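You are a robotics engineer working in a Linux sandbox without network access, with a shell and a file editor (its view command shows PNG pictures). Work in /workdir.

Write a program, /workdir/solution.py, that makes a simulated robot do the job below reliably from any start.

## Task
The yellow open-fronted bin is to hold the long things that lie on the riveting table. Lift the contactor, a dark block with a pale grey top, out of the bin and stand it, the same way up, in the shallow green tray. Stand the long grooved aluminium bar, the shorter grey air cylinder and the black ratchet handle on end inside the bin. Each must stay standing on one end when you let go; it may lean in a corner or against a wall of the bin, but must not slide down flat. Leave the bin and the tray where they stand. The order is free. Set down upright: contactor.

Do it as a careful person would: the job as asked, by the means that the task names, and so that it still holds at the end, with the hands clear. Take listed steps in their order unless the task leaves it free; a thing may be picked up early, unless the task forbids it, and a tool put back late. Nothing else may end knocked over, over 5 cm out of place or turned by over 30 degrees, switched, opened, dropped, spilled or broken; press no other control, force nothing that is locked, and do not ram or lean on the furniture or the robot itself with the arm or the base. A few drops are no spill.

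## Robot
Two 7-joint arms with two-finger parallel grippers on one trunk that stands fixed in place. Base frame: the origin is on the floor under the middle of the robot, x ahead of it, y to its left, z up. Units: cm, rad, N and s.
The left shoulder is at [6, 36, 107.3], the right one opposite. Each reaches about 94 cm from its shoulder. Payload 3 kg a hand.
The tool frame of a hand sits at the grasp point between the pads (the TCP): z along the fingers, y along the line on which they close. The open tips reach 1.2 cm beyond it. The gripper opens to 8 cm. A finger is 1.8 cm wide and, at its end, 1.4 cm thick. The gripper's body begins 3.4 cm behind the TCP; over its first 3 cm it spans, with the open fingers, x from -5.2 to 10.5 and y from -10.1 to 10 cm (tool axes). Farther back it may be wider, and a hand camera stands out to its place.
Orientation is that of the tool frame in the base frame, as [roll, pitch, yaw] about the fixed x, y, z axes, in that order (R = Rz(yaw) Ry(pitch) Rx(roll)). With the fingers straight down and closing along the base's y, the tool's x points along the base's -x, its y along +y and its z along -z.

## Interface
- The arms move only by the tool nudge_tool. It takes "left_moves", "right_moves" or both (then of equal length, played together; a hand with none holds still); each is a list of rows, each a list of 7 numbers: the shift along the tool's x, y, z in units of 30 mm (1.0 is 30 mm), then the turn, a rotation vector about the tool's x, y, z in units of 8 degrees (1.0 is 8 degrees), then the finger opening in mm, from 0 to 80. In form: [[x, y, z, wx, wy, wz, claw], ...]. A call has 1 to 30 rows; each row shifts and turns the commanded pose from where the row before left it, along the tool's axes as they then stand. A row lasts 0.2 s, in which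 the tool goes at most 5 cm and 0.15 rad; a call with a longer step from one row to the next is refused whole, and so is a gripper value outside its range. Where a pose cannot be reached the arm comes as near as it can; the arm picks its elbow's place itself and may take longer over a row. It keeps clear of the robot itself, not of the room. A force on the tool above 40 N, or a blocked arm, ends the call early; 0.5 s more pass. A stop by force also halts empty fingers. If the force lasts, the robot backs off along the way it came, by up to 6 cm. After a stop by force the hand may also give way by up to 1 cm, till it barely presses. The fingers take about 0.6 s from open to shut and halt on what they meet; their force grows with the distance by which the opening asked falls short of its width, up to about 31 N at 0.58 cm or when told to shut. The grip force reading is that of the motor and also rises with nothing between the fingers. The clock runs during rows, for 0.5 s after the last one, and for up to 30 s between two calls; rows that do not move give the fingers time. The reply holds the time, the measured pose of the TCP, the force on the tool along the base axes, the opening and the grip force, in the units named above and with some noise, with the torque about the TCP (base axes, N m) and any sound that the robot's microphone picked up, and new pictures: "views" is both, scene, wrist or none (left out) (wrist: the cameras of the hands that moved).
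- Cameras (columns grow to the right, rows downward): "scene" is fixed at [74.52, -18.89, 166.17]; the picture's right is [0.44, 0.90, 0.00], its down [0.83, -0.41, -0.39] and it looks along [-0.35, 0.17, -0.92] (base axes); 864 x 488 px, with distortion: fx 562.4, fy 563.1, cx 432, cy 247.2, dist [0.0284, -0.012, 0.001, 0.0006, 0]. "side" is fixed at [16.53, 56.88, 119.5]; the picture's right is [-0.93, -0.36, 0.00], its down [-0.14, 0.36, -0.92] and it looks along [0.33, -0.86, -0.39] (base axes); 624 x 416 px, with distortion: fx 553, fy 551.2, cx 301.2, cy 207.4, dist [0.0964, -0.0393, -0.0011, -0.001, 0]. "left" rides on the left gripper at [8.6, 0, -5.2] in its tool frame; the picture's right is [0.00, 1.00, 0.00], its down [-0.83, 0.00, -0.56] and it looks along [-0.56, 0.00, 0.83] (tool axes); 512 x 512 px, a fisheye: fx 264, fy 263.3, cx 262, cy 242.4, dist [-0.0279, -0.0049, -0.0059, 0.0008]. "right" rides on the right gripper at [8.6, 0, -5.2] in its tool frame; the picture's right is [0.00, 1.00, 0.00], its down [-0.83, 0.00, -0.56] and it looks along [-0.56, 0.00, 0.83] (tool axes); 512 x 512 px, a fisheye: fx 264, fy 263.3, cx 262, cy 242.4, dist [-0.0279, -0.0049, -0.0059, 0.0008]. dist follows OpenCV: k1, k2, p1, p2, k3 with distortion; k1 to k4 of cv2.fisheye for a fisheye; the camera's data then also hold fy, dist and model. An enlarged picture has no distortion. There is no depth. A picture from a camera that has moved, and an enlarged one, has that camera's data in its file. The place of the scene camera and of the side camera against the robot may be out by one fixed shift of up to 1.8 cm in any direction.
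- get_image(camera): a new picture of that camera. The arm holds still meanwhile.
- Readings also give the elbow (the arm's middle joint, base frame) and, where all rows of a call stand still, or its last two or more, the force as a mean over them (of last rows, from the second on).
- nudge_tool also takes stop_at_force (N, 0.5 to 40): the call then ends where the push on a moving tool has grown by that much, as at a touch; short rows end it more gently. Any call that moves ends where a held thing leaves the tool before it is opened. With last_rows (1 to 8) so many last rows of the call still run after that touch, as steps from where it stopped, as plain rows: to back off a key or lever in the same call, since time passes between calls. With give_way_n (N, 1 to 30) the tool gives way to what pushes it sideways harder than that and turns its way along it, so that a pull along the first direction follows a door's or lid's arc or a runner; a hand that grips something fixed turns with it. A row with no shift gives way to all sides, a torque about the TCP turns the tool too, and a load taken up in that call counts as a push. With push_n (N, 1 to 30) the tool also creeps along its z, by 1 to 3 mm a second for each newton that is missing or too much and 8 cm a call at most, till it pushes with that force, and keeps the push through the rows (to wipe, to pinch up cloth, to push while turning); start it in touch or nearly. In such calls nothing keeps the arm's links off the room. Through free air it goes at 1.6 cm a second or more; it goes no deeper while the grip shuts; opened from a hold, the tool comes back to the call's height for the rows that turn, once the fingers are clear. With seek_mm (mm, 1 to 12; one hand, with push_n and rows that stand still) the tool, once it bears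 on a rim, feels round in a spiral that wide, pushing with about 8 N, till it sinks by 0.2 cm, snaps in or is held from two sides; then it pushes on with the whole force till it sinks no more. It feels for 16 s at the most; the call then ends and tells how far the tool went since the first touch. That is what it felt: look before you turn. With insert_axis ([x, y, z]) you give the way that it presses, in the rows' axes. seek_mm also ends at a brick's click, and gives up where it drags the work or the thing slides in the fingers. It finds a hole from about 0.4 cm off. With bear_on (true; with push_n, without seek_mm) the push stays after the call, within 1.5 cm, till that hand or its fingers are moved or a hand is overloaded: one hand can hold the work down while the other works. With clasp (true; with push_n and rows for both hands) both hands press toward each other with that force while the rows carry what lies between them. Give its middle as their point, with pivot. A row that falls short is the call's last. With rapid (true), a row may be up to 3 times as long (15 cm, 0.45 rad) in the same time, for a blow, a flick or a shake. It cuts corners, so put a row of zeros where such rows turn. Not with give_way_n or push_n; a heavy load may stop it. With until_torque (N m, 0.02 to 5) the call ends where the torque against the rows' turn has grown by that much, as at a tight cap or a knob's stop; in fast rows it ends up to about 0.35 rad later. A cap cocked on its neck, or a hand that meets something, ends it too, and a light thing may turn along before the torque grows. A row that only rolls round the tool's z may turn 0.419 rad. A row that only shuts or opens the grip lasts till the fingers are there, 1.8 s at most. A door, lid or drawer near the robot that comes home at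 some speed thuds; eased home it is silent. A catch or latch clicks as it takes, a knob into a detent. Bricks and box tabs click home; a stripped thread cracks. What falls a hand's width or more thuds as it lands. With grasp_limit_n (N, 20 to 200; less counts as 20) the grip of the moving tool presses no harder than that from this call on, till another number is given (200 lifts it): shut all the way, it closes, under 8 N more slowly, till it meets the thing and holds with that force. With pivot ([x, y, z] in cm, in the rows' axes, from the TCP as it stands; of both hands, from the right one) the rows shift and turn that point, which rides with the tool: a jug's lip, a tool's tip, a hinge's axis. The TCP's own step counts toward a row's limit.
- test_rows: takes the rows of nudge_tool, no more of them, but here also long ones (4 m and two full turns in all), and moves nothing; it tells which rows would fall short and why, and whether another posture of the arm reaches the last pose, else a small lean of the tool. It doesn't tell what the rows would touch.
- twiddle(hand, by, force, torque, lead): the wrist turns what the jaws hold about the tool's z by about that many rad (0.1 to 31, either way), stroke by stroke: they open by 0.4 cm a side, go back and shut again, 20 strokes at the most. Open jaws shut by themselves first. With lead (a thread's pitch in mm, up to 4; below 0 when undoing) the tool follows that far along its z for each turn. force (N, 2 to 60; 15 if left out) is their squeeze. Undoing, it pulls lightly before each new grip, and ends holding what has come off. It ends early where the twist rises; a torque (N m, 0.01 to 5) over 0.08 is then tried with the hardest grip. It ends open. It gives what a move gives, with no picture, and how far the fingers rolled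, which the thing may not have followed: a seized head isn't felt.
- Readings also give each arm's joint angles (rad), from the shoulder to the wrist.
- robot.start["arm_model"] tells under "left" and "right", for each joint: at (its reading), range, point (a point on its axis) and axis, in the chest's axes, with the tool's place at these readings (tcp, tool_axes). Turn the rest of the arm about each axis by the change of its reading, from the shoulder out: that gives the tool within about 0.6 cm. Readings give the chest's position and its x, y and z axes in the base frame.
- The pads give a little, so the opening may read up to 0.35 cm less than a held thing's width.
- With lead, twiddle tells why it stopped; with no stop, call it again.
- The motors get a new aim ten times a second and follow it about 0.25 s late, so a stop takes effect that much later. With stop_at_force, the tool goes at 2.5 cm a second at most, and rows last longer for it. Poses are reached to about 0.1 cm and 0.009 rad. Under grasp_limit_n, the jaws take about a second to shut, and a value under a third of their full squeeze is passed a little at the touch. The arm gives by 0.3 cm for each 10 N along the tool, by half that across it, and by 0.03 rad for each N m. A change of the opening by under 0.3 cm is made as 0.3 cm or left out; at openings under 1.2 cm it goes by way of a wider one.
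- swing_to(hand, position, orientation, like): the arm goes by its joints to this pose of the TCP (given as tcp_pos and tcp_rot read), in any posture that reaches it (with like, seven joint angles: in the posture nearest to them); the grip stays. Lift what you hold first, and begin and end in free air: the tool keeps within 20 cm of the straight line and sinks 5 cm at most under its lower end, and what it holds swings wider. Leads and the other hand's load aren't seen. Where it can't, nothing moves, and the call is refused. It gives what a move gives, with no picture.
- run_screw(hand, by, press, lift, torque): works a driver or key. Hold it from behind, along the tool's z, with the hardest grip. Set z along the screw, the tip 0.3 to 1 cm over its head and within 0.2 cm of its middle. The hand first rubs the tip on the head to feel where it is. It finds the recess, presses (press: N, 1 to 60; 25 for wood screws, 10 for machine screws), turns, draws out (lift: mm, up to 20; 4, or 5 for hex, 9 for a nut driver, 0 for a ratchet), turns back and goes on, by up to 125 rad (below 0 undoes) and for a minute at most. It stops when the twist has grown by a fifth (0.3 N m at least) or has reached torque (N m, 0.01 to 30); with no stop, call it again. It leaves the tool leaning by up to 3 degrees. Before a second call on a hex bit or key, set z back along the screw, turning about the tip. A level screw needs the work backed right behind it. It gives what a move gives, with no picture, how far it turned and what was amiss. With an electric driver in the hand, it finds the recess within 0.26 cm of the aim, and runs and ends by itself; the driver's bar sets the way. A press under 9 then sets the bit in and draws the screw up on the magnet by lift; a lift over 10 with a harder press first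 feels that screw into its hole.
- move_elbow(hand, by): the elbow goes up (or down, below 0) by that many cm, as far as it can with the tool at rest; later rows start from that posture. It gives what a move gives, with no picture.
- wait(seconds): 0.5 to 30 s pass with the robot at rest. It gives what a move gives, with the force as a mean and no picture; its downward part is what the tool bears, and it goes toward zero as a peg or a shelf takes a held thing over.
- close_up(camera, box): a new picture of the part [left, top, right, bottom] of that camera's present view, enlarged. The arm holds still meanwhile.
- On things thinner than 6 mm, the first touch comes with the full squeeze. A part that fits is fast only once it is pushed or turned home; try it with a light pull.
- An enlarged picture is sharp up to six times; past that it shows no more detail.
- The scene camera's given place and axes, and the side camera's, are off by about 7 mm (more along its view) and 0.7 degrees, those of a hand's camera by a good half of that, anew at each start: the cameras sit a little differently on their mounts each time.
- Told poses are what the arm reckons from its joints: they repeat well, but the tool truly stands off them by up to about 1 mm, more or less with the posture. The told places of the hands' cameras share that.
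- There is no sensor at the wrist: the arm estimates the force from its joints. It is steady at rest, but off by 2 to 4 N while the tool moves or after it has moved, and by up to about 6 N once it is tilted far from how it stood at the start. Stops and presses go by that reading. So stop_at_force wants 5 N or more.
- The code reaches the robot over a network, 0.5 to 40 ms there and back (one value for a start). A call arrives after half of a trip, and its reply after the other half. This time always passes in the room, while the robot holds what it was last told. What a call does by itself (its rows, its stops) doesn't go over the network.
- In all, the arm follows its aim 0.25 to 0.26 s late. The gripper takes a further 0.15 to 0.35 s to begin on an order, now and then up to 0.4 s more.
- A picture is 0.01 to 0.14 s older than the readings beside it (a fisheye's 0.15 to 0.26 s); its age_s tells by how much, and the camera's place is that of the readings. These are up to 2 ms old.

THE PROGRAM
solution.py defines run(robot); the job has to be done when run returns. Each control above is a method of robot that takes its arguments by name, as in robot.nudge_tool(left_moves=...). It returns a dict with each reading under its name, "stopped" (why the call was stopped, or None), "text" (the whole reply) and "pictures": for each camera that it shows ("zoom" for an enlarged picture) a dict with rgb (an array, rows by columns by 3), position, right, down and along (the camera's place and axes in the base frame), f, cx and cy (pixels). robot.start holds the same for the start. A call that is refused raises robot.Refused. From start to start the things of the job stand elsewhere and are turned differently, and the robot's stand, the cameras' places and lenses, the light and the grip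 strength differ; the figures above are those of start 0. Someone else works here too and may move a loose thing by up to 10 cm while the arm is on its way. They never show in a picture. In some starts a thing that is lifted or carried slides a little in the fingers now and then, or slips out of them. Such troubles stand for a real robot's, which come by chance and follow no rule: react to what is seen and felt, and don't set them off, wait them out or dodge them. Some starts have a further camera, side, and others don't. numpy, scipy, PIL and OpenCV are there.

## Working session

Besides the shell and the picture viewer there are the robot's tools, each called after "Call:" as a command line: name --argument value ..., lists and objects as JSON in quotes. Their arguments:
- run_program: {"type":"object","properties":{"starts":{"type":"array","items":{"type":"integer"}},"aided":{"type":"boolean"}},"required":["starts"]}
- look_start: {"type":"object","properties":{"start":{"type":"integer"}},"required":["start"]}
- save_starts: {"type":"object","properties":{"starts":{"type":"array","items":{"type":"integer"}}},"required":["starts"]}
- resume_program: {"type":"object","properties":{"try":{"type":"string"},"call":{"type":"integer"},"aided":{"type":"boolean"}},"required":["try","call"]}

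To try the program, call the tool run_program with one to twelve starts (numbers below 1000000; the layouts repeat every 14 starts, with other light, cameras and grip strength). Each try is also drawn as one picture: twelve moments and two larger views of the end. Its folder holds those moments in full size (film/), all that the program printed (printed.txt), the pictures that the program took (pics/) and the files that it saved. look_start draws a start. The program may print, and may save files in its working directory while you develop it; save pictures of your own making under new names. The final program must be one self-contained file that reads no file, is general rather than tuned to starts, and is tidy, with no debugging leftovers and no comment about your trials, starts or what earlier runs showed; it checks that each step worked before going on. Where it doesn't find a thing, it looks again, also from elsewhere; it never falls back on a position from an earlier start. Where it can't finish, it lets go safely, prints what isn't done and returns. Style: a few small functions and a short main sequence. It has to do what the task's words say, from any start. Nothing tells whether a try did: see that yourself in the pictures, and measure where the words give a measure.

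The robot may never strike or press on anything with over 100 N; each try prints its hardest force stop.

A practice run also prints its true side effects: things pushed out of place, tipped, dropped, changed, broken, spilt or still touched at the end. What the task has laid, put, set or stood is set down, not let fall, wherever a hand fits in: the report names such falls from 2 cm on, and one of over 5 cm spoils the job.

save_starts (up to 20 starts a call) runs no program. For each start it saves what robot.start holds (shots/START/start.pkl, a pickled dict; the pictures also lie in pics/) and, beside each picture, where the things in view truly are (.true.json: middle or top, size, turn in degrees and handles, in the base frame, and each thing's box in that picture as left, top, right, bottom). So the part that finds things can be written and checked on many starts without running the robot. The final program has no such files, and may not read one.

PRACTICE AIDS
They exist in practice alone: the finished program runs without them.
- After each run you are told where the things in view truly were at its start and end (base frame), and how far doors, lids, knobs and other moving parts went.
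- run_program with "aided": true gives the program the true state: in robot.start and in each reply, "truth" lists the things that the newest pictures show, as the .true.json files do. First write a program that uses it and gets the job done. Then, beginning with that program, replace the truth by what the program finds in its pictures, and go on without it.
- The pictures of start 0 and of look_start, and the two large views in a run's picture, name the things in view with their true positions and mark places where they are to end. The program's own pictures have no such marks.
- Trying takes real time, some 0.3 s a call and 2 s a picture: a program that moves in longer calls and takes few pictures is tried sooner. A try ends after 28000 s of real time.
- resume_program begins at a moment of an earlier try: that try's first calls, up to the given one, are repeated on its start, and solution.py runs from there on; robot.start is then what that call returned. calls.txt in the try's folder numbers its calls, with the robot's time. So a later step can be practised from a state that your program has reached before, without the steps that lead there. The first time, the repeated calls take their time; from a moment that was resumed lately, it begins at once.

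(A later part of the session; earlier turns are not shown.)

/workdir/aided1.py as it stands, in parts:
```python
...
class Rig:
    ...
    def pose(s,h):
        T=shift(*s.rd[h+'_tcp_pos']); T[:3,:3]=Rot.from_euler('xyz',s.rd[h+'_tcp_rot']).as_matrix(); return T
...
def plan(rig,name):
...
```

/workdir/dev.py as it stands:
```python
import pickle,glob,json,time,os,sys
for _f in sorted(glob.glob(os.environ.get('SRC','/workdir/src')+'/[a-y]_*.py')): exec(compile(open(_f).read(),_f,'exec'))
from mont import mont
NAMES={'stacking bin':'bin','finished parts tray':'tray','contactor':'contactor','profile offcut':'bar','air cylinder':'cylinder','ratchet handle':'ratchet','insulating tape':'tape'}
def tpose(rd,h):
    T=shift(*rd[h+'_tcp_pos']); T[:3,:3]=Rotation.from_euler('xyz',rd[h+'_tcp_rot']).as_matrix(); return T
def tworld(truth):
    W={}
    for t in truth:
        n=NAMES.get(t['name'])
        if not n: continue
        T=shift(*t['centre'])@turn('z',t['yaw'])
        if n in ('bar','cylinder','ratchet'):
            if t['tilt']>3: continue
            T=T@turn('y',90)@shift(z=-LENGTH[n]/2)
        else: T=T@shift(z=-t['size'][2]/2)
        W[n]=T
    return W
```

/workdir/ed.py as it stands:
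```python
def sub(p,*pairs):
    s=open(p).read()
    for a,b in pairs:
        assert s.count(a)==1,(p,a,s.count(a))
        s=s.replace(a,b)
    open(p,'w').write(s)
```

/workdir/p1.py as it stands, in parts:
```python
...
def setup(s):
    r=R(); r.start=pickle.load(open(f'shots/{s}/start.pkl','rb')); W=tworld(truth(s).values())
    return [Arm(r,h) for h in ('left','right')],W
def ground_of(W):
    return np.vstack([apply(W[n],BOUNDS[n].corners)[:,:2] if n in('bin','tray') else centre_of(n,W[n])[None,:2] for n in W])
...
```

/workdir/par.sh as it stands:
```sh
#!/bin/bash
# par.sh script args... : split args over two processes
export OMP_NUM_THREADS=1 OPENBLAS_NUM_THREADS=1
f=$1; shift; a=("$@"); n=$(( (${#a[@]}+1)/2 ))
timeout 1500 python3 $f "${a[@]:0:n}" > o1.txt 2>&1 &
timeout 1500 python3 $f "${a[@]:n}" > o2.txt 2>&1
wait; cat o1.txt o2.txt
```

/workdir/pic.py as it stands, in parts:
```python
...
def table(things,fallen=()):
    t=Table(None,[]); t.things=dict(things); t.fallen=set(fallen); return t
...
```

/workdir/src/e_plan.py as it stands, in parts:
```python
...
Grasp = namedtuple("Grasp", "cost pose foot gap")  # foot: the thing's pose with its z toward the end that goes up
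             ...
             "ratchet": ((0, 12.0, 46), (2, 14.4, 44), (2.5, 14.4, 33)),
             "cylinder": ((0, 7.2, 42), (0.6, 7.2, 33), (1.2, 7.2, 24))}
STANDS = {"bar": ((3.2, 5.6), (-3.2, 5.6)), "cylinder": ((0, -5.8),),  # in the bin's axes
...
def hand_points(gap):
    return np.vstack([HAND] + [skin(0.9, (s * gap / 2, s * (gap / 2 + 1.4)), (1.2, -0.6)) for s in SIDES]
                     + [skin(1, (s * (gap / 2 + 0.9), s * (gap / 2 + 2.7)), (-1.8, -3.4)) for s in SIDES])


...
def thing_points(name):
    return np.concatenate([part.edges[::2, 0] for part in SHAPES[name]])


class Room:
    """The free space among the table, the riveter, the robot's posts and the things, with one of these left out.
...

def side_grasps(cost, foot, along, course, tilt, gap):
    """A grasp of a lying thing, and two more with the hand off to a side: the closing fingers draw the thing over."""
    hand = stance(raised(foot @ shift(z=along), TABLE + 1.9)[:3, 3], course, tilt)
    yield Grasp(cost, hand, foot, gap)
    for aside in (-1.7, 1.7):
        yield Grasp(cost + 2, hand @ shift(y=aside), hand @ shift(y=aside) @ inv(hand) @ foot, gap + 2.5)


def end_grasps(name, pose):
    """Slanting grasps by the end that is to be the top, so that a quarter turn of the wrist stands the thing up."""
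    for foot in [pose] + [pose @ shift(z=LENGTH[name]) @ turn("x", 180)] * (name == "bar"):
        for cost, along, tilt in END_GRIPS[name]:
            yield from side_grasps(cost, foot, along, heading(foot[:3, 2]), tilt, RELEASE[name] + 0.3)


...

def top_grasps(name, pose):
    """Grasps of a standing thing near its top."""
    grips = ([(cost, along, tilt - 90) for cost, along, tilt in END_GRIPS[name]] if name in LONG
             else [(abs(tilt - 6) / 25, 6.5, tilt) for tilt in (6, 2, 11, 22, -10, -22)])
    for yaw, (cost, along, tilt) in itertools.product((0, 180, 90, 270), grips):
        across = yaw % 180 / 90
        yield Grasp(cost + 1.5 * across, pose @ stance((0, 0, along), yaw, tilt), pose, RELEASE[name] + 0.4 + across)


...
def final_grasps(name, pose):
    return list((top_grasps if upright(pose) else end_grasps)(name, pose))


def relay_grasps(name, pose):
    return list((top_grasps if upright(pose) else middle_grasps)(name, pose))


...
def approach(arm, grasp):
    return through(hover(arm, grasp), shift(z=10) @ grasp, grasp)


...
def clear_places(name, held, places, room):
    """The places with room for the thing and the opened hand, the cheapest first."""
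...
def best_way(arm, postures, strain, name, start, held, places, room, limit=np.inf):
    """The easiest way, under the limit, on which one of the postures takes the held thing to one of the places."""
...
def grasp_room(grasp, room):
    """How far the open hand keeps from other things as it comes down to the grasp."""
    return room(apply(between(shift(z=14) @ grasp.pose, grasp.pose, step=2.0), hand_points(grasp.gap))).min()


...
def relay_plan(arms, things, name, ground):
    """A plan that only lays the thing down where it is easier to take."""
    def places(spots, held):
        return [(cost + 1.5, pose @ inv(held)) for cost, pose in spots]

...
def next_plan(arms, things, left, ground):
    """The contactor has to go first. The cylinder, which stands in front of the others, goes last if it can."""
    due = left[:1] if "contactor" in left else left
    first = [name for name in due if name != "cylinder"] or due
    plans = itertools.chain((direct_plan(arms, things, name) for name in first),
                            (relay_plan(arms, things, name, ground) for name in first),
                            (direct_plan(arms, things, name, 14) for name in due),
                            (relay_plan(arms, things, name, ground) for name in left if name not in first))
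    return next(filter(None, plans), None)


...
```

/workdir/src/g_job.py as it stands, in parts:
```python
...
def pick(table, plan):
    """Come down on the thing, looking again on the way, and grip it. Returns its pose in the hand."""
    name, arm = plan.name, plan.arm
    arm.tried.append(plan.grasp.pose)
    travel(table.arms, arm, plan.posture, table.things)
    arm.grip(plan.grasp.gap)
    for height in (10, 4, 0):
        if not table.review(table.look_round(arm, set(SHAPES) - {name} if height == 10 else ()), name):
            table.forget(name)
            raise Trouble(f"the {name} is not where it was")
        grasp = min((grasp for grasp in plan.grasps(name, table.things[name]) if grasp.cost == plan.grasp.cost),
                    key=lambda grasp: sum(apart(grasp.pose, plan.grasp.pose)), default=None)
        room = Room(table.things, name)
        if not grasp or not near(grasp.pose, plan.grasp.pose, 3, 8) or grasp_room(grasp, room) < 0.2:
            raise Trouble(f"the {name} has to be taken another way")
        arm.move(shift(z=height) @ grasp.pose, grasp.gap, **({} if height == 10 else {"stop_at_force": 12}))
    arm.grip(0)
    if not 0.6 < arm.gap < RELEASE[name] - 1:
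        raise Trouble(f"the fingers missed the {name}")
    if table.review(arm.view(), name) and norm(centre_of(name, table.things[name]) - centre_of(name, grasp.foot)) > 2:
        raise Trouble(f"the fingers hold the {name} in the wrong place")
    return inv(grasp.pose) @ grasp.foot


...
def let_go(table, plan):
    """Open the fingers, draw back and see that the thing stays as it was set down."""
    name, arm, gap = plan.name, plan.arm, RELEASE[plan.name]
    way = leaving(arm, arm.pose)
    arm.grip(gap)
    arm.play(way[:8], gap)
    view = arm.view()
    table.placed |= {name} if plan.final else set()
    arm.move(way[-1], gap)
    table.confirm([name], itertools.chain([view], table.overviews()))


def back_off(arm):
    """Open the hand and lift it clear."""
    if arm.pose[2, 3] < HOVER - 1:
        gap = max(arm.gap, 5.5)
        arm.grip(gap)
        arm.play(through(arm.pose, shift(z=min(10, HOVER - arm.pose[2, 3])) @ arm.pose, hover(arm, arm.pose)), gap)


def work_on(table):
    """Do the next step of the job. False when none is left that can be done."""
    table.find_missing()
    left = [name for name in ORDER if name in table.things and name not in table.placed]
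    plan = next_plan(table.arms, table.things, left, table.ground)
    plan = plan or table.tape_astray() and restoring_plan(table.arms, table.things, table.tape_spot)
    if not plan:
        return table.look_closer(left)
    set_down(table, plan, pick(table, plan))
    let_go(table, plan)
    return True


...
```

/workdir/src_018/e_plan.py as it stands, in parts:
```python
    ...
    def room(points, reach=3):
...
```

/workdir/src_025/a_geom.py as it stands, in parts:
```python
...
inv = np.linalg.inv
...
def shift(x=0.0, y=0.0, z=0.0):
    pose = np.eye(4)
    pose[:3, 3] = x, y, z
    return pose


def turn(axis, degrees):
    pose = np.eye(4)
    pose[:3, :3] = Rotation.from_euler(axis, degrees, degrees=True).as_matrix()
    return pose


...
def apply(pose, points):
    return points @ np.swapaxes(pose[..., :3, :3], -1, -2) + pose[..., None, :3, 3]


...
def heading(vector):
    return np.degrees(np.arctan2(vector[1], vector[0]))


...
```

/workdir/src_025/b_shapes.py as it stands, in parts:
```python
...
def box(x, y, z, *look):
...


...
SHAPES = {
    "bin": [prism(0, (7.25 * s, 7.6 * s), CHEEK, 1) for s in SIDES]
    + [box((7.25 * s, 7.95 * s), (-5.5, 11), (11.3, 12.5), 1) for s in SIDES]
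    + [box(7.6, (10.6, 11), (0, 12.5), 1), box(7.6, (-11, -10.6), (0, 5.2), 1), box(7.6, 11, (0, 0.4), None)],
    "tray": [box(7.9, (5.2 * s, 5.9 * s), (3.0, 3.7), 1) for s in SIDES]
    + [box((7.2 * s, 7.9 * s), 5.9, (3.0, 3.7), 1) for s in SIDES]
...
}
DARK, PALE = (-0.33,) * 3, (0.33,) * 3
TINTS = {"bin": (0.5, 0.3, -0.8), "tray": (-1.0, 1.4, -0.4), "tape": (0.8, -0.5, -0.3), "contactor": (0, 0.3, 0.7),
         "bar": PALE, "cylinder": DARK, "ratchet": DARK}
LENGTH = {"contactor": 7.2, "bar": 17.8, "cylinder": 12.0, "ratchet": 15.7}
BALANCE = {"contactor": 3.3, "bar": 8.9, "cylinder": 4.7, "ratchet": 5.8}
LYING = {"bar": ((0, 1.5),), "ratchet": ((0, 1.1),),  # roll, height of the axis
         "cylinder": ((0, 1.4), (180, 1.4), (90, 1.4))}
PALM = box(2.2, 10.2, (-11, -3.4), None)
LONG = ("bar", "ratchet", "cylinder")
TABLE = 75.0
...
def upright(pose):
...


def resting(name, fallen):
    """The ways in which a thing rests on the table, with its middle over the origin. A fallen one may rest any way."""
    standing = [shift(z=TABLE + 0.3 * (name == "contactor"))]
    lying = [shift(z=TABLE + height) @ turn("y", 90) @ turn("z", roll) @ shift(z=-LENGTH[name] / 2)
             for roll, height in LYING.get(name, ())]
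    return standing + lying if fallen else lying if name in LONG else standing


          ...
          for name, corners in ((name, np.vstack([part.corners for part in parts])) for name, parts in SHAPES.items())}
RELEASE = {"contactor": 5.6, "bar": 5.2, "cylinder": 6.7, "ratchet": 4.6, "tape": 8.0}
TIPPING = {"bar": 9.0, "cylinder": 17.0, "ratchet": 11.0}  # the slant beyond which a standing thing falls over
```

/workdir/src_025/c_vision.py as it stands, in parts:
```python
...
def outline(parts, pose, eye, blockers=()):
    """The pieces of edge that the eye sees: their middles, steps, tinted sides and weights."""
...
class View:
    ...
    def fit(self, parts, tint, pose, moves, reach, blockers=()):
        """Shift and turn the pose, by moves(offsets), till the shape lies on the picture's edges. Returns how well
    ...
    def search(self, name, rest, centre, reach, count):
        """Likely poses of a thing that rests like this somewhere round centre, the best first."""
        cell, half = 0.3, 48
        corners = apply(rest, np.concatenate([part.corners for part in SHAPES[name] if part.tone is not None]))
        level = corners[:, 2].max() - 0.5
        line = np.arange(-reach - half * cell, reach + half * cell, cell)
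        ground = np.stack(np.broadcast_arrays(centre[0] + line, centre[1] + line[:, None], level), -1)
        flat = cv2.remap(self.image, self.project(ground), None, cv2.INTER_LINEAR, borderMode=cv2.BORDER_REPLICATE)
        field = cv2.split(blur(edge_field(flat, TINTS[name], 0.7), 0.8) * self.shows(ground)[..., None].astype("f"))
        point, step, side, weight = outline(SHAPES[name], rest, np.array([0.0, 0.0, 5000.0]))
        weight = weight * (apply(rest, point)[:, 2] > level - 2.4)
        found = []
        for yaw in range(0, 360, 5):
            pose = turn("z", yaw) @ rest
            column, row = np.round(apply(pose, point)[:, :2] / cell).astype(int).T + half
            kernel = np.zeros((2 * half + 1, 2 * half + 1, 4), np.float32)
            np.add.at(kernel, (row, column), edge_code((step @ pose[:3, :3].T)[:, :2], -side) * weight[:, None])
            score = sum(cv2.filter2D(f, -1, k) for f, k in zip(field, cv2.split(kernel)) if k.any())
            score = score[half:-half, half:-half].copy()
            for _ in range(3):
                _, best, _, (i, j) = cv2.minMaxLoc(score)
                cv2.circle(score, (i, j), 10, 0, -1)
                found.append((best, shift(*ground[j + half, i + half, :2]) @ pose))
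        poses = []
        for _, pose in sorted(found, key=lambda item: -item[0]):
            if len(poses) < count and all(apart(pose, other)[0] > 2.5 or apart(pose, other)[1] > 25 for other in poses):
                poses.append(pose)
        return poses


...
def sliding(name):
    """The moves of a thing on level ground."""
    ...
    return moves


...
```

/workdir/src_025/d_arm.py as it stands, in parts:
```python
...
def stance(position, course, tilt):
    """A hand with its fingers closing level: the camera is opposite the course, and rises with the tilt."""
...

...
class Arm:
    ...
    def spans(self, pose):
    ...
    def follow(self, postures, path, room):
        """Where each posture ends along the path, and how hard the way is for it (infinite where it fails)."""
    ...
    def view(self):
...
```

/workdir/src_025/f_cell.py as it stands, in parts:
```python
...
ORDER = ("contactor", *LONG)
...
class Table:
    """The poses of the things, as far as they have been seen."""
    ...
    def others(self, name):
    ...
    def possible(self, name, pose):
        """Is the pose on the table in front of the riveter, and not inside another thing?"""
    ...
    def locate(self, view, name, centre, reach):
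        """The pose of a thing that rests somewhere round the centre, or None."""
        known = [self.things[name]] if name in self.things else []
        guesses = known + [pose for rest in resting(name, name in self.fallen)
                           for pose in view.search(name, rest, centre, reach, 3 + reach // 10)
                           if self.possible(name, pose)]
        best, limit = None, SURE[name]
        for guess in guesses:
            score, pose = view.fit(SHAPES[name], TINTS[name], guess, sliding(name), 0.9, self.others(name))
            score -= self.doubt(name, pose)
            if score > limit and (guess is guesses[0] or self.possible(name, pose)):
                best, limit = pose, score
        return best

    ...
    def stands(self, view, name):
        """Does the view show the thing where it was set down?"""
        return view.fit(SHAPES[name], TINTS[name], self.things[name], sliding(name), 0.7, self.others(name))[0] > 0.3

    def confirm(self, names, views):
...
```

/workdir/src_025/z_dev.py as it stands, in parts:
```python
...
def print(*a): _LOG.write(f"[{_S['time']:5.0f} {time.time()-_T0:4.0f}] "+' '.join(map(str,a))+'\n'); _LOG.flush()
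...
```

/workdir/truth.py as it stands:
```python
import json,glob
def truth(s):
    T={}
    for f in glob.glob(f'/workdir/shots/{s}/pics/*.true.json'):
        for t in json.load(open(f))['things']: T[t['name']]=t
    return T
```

View /workdir/m.png

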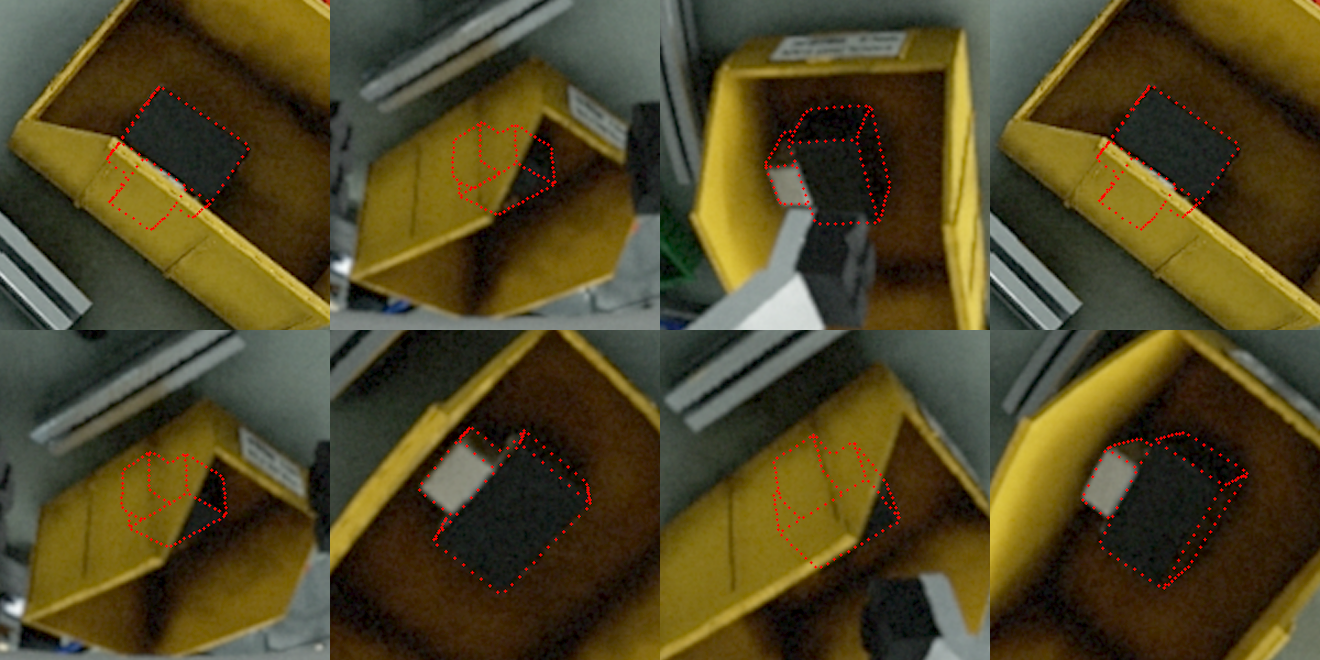

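```bash
cd /workdir && python3 - <<'EOF'
from ed import sub
sub('src/b_shapes.py',
('''DARK, PALE =''','''TOPPLED = [box(2.15, 3.5, (0, 4.8)), SHAPES["contactor"][1]]
DARK, PALE ='''),
('''LYING = {"bar": ((0, 1.5),), "ratchet": ((0, 1.1),),  # roll, height of the axis
         "cylinder": ((0, 1.4), (180, 1.4), (90, 1.4))}''','''LYING = {"bar": ((0, 1.5),), "ratchet": ((0, 1.1), (90, 1.28)),  # roll, height of the axis
         "cylinder": ((0, 1.4), (180, 1.4), (90, 1.4)), "contactor": ((0, 2.45),)}'''),
('''def resting(name, fallen):''','''def looks(name, pose):
    """The parts by which a thing is known in a picture. The contactor's dark base only helps once it has toppled."""
    return TOPPLED if name == "contactor" and not upright(pose) else SHAPES[name]


def resting(name, fallen):'''),
('RELEASE = {"contactor": 5.6,','RELEASE = {"contactor": 8.0,'))
sub('src/c_vision.py',
('''        cell, half = 0.3, 48
        corners = apply(rest, np.concatenate([part.corners for part in SHAPES[name] if part.tone is not None]))
''','''        cell, half, parts = 0.3, 48, looks(name, rest)
        corners = apply(rest, np.concatenate([part.corners for part in parts if part.tone is not None]))
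'''),
('outline(SHAPES[name], rest, np.array','outline(parts, rest, np.array'))
sub('src/e_plan.py',
('''             "cylinder": ((0, 7.2, 42), (0.6, 7.2, 33), (1.2, 7.2, 24))}''','''             "cylinder": ((0, 7.2, 42), (0.6, 7.2, 33), (1.2, 7.2, 24)), "contactor": ((0, 6.7, 44), (0.6, 6.7, 36))}'''),
('''def top_grasps(name, pose):''','''def block_grasps(name, pose):
    """Grasps of the toppled contactor from above, by its base or its top, and shallow where there is little room."""
    for flip, tilt, along, lift in itertools.product((0, 180), (0, 12, 20, 28), (3.3, 2.3, 4.2, 1.3, 6.2), (0.6, 2.0)):
        hand = stance((shift(z=lift) @ pose @ shift(z=along))[:3, 3], heading(pose[:3, 2]) + flip, tilt)
        yield Grasp(tilt / 40 + abs(along - BALANCE[name]) / 3 + lift / 2, hand, pose, 8 if along < 5 else 5.5)


def top_grasps(name, pose):'''),
('''        yield Grasp(cost + 1.5 * across, pose @ stance((0, 0, along), yaw, tilt), pose, RELEASE[name] + 0.4 + across)
''','''        gap = min(RELEASE[name] + 0.4, 6 + 2 * (name in LONG)) + across
        yield Grasp(cost + 1.5 * across, pose @ stance((0, 0, along), yaw, tilt), pose, gap)
'''),
('''    return list((top_grasps if upright(pose) else middle_grasps)(name, pose))''',
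 '''    return list((top_grasps if upright(pose) else middle_grasps if name in LONG else block_grasps)(name, pose))'''),
('''(relay_plan(arms, things, name, ground) for name in left if name not in first))''','''(relay_plan(arms, things, name, ground) for name in due if name not in first))'''))
sub('src/f_cell.py',
('score, pose = view.fit(SHAPES[name], TINTS[name], guess, sliding(name), 0.9, self.others(name))','score, pose = view.fit(looks(name, guess), TINTS[name], guess, sliding(name), 0.9, self.others(name))'),
('''        return view.fit(SHAPES[name], TINTS[name], self.things[name], sliding(name), 0.7, self.others(name))[0] > 0.3
''','''        pose = self.things[name]
        return view.fit(looks(name, pose), TINTS[name], pose, sliding(name), 0.7, self.others(name))[0] > 0.3
'''))
sub('src/g_job.py',
('arm.gap < RELEASE[name] - 1:','arm.gap < RELEASE[name] - 0.7:'),
('gap = max(arm.gap, 5.5)','gap = max(arm.gap + 1, 5.5)'),
('''    left = [name for name in ORDER if name in table.things and name not in table.placed]
''','''    if "contactor" not in table.things:  # it may lie unseen in the bin
        return False
    left = [name for name in ORDER if name in table.things and name not in table.placed]
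'''))
EOF
grep -n "def tracks" -A10 src/e_plan.py
```

```text
188:def tracks(foot, goal, room):
189-    """Lines on the table for a foot on its way to the goal: into the bin over its low front, or straight. Each comes
190-    with the corner at which the hand has done its turning, and the least height."""
191-    (x, y, _), (goal_x, goal_y, _) = apply(inv(room.bin), np.array([foot, goal]))
192-    if abs(x) > 7.6 > abs(goal_x) and goal_y > -11:
193-        halts = apply(room.bin, np.array([(11 * np.sign(x), -14, 0)] * int(y > -13) + [(goal_x, -14, 0)]))
194-        yield from ((np.vstack([foot, halts, goal]), corner + 1, 0) for corner in range(len(halts) + 1))
195-    yield from ((np.array([foot, goal]), 1, least) for least in (0, 15))
196-
197-
198-def carrying(name, start, held, place, track, long_way, room):
```

```bash
cd /workdir && python3 - <<'EOF'
from ed import sub
sub('src/b_shapes.py',('RELEASE = {"contactor": 8.0,','RELEASE = {"contactor": 5.6,'))
sub('src/e_plan.py',
('''        gap = min(RELEASE[name] + 0.4, 6 + 2 * (name in LONG)) + across
        yield Grasp(cost + 1.5 * across, pose @ stance((0, 0, along), yaw, tilt), pose, gap)
''','''        yield Grasp(cost + 1.5 * across, pose @ stance((0, 0, along), yaw, tilt), pose, RELEASE[name] + 0.4 + across)
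'''),
('''    """Lines on the table for a foot on its way to the goal: into the bin over its low front, or straight. Each comes
    with the corner at which the hand has done its turning, and the least height."""
''','''    """Lines on the table for a foot on its way to the goal: into the bin over its low front, out of it square across
    its side, or straight. Each comes with the corner at which the hand has done its turning, and the least height."""
'''),
('''    yield from ((np.array([foot, goal]), 1, least) for least in (0, 15))
''','''    beside = [apply(room.bin, np.array([(goal_x.clip(-12, 12), y, 0)]))] * int(abs(x) < 7.6 < abs(goal_x))
    yield from ((np.vstack([foot, *beside, goal]), len(beside) + 1, least) for least in (0, 15))
'''))
sub('src/g_job.py',
('arm.gap < RELEASE[name] - 0.7:','arm.gap < min(grasp.gap, 8) - 0.7:'),
('name, arm, gap = plan.name, plan.arm, RELEASE[plan.name]','name, arm, gap = plan.name, plan.arm, max(RELEASE[plan.name], plan.arm.gap + 1.2)'))
EOF
cat > p16.py <<'EOF'
from p1 import *
# toppled contactor, offline: can it be brought to the tray?
def only(arms,W):
    out=[]; ground=ground_of(W0)
    for k in range(3):
        t=time.time(); p=next_plan(arms,W,['contactor','bar'],ground)
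        if not p: out.append(f'NONE {time.time()-t:.0f}s'); break
        n=p.name; room=Room(W,n); held=inv(p.grasp.pose)@p.grasp.foot
        low,st=p.arm.follow(p.posture[None],approach(p.arm,p.grasp.pose),room)
        w=best_way(p.arm,low,st,n,p.grasp.pose,held,clear_places(n,held,p.places(held),room),room); W[n]=w.place@held
        out.append(f'{"fin" if p.final else "RELAY"} {p.arm.side[0]} g{p.grasp.cost:.1f} {time.time()-t:.0f}s')
        if p.final: break
    return ' '.join(out)
for s in map(int,sys.argv[1:]):
    arms,W0=setup(s); rest=resting('contactor',True)[1]; o=[]
    for x,y,yaw in ((2.6,-1.8,5),(-1,-2,172),(12,-2,0)):
        W=dict(W0); W['contactor']=W['bin']@shift(x,y,-TABLE)@turn('z',yaw)@rest
        t=Table(None,[]); t.things=W
        o.append(only(arms,W) if t.possible('contactor',W['contactor']) else '-')
    print(s,' | '.join(o),flush=True)
EOF
time ./par.sh p16.py 0 2 4 6 8 10 12 1 3 5 7 9 11 13
```

```text
0 NONE 1s | NONE 1s | NONE 1s
2 RELAY l g1.6 8s fin l g0.0 1s | RELAY l g2.3 8s fin l g0.0 1s | RELAY l g1.7 10s fin l g0.0 1s
4 NONE 1s | NONE 1s | -
6 RELAY l g1.6 6s fin l g0.0 1s | RELAY l g2.3 6s fin l g0.0 1s | fin l g0.0 2s
8 RELAY l g1.6 6s fin l g0.0 2s | RELAY l g2.3 7s fin l g0.0 1s | RELAY l g1.7 10s fin l g0.0 2s
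10 NONE 1s | NONE 1s | NONE 1s
12 RELAY l g1.6 6s fin l g0.0 1s | RELAY l g2.3 6s fin l g0.0 1s | fin l g0.0 2s
1 NONE 1s | NONE 1s | NONE 1s
3 NONE 1s | NONE 1s | NONE 1s
5 NONE 1s | NONE 1s | NONE 1s
7 NONE 1s | NONE 1s | NONE 1s
9 NONE 1s | NONE 1s | fin l g0.0 2s
11 NONE 1s | NONE 1s | NONE 1s
13 RELAY l g1.6 5s fin r g0.0 1s | RELAY l g2.3 5s fin r g0.0 1s | RELAY l g2.0 9s fin r g0.0 1s
real	1m40.893s
user	2m24.670s
sys	0m0.309s
```

```bash
cd /workdir && cat > p17.py <<'EOF'
from p1 import *
for s in map(int,sys.argv[1:]):
    arms,W=setup(s); ground=ground_of(W); name='contactor'; rest=resting(name,True)[1]
    W[name]=W['bin']@shift(2.6,-1.8,-TABLE)@turn('z',5)@rest; room=Room(W,name)
    G=[(round(g.cost,1),round(float(grasp_room(g,room)),2),[a.side[0] for a in arms if a.spans(g.pose)]) for g in relay_grasps(name,W[name]) if grasp_room(g,room)>.35]
    print(s,len(G),G[:3],'bin z',W['bin'][2,3].round(2),'c z',W[name][2,3].round(2))
    hull=ConvexHull(ground).equations; n=[0,0,0]
    for x,y,yaw in itertools.product(range(-28,50,4),range(-17,14,4),range(0,360,30)):
        pose=W['bin']@shift(x,y,-TABLE)@turn('z',90+yaw)@rest
        if (hull@(*(pose@shift(z=BALANCE[name]))[:2,3],1)).max()<0:
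            n[0]+=1; a=room(apply(shift(z=2)@pose,thing_points(name))).min(); b=room(apply(shift(z=1)@final_grasps(name,pose)[0].pose,hand_points(8))).min()
            n[1]+=a>1.5; n[2]+=min(a,b)>1.5
    print('   spots',n)
EOF
python3 p17.py 0 2 4 1
```

```text
0 5 [(1.6, 0.63, ['l', 'r']), (1.8, 0.43, ['l', 'r']), (2.5, 0.45, ['l', 'r'])] bin z 74.95 c z 77.4
   spots [942, np.int64(102), np.int64(0)]
2 5 [(1.6, 0.63, ['l', 'r']), (1.8, 0.43, ['l', 'r']), (2.5, 0.45, ['l', 'r'])] bin z 74.95 c z 77.4
   spots [975, np.int64(146), np.int64(8)]
4 5 [(1.6, 0.63, ['l']), (1.8, 0.43, ['l']), (2.5, 0.45, ['l'])] bin z 74.95 c z 77.4
   spots [964, np.int64(77), np.int64(0)]
1 5 [(1.6, 0.63, ['l']), (1.8, 0.43, ['l']), (2.5, 0.45, ['l'])] bin z 74.95 c z 77.4
   spots [1056, np.int64(59), np.int64(0)]
```

```bash
cd /workdir && python3 - <<'EOF'
from ed import sub
sub('src/e_plan.py',
('def side_grasps(cost, foot, along, course, tilt, gap):','def side_grasps(cost, foot, along, course, tilt, gap, height=1.9):'),
('TABLE + 1.9)[:3, 3], course, tilt)','TABLE + height)[:3, 3], course, tilt)'),
('''    for foot in [pose] + [pose @ shift(z=LENGTH[name]) @ turn("x", 180)] * (name == "bar"):
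''','''    height = 1.9 if name in LONG else 3.4
    for foot in [pose] + [pose @ shift(z=LENGTH[name]) @ turn("x", 180)] * (name == "bar"):
'''),
('heading(foot[:3, 2]), tilt, RELEASE[name] + 0.3)','heading(foot[:3, 2]), tilt, RELEASE[name] + 0.3, height)'))
EOF
python3 p17.py 0 4 1 | grep spots; time ./par.sh p16.py 0 2 4 6 8 10 12 1 3 5 7 9 11 13
```

```text
   spots [942, np.int64(102), np.int64(15)]
   spots [964, np.int64(77), np.int64(10)]
   spots [1056, np.int64(59), np.int64(5)]
0 RELAY r g1.6 7s fin l g0.0 1s | RELAY r g2.3 7s fin l g0.0 1s | fin l g0.0 3s
2 RELAY l g1.6 7s fin l g0.0 1s | RELAY l g2.3 7s fin l g0.0 1s | fin l g0.0 3s
4 RELAY l g1.6 6s fin l g0.0 1s | RELAY l g2.3 6s fin l g0.0 1s | -
6 RELAY r g1.6 6s fin l g0.0 1s | RELAY l g2.3 6s fin l g0.0 1s | fin l g0.0 2s
8 RELAY l g1.6 6s fin l g0.0 2s | RELAY l g2.3 6s fin r g0.0 1s | RELAY l g1.7 10s fin l g0.0 1s
10 NONE 4s | NONE 3s | fin l g0.0 3s
12 RELAY l g1.6 5s fin l g0.0 1s | RELAY l g2.3 6s fin r g0.6 1s | fin l g0.0 2s
1 RELAY l g1.6 7s fin l g0.0 1s | RELAY l g2.3 9s fin l g0.0 1s | fin l g0.0 3s
3 RELAY r g1.6 4s fin r g0.0 1s | RELAY l g2.3 4s fin r g0.0 1s | NONE 4s
5 RELAY l g1.6 6s fin l g0.0 1s | RELAY l g2.3 7s fin l g0.0 1s | fin r g0.0 2s
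7 NONE 1s | NONE 1s | fin l g0.6 8s
9 RELAY l g1.6 4s fin l g0.0 1s | RELAY l g2.3 5s fin l g0.0 1s | fin l g0.0 3s
11 RELAY r g1.6 5s fin r g0.0 0s | RELAY l g2.3 5s fin r g0.0 0s | fin l g0.0 2s
13 RELAY l g1.6 4s fin r g0.0 1s | RELAY l g2.3 5s fin r g0.0 1s | RELAY r g1.7 6s fin r g0.0 1s
real	2m0.369s
user	3m48.206s
sys	0m0.337s
```

```bash
cd /workdir && ls && wc -l src/*.py && awk 'length>120 {print FILENAME": "FNR}' src/*.py; cat build.sh resume.sh par.sh sm.sh
```

```text
W011.pkl
__pycache__
aided1.py
base1.py
brief.py
build.sh
cal.pkl
cal.py
cal2.py
cal3.py
d1.py
d2.py
d3.py
d4.py
d5.py
d6.py
dev.py
ed.py
ends.png
ends.py
final_026.py
g.py
g2.py
g3.py
g4.py
h1.py
k.py
lg.sh
lib0.py
m.png
mont.py
o1.txt
o2.txt
p1.py
p10.py
p11.py
p12.py
p13.py
p14.py
p15.py
p16.py
p17.py
p2.py
p3.py
p4.py
p5.py
p6.py
p7.py
p8.py
p9.py
par.sh
pic.py
pics
prof
resume.sh
runs
rv.py
s9.py
shots
sm.sh
solution.py
src
src_018
src_023
src_024
src_025
start0
t1.py
t10.py
t11.py
t2.py
t3.py
t4.py
t5.py
t5s.py
t6.py
t7.py
t8.py
t9.py
truth.py
v
   59 src/a_geom.py
  127 src/b_shapes.py
  154 src/c_vision.py
  153 src/d_arm.py
  360 src/e_plan.py
  174 src/f_cell.py
  145 src/g_job.py
   69 src/z_dev.py
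 1241 total
src/z_dev.py: 6
src/z_dev.py: 12
src/z_dev.py: 17
src/z_dev.py: 23
src/z_dev.py: 42
src/z_dev.py: 48
src/z_dev.py: 50
src/z_dev.py: 57
src/z_dev.py: 59
src/z_dev.py: 62
#!/bin/bash
cat src/[a-y]_*.py > solution.py
[ "$1" = dev ] && cat src/z_dev.py >> solution.py
python3 -m py_compile solution.py && wc -l solution.py
#!/bin/bash
# resume.sh start 'extra line' : a dev build that can begin in the middle of a try
./build.sh dev
python3 - "$1" "$2" <<'P' >> solution.py
import pickle,sys,json,numpy as np
m=pickle.load(open(f'shots/{sys.argv[1]}/start.pkl','rb'))['arm_model']
print('_M=',json.loads(json.dumps(m,default=lambda a:np.asarray(a).tolist())))
print('''_i=_Robot.__init__
def _j(s,r):
    _i(s,r); s.start=dict(r.start); s.start.setdefault('arm_model',_M); s.start['pictures']={h:r.get_image(camera=h)['pictures'][h] for h in ('left','right')}
_Robot.__init__=_j''')
print(sys.argv[2])
P
#!/bin/bash
# par.sh script args... : split args over two processes
export OMP_NUM_THREADS=1 OPENBLAS_NUM_THREADS=1
f=$1; shift; a=("$@"); n=$(( (${#a[@]}+1)/2 ))
timeout 1500 python3 $f "${a[@]:0:n}" > o1.txt 2>&1 &
timeout 1500 python3 $f "${a[@]:n}" > o2.txt 2>&1
wait; cat o1.txt o2.txt
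#!/bin/bash
# only the notable lines of logs
for d in "$@"; do echo "== $d $(tail -1 $d/log.txt)"; grep -E "again|stop:|text:|SHORT|CHANGED|False|None|Not done|Trace|Error|RELAY|swing off|locate (cont|bar|cyl|rat)[a-z]* NO|touch True (0\.[5-9]|[1-9]|-0\.[5-9])" $d/log.txt | sed -E 's/^\[ *([0-9]+) +[0-9]+\] +/\1 /; s/ tilt(0|90)$//; s/nudge_tool stopped in //; s/; the comman//; s/Starting the step again/AGAIN/; s/, \[[-0-9., ]+\]\)$/)/' | cut -c1-140; done
```

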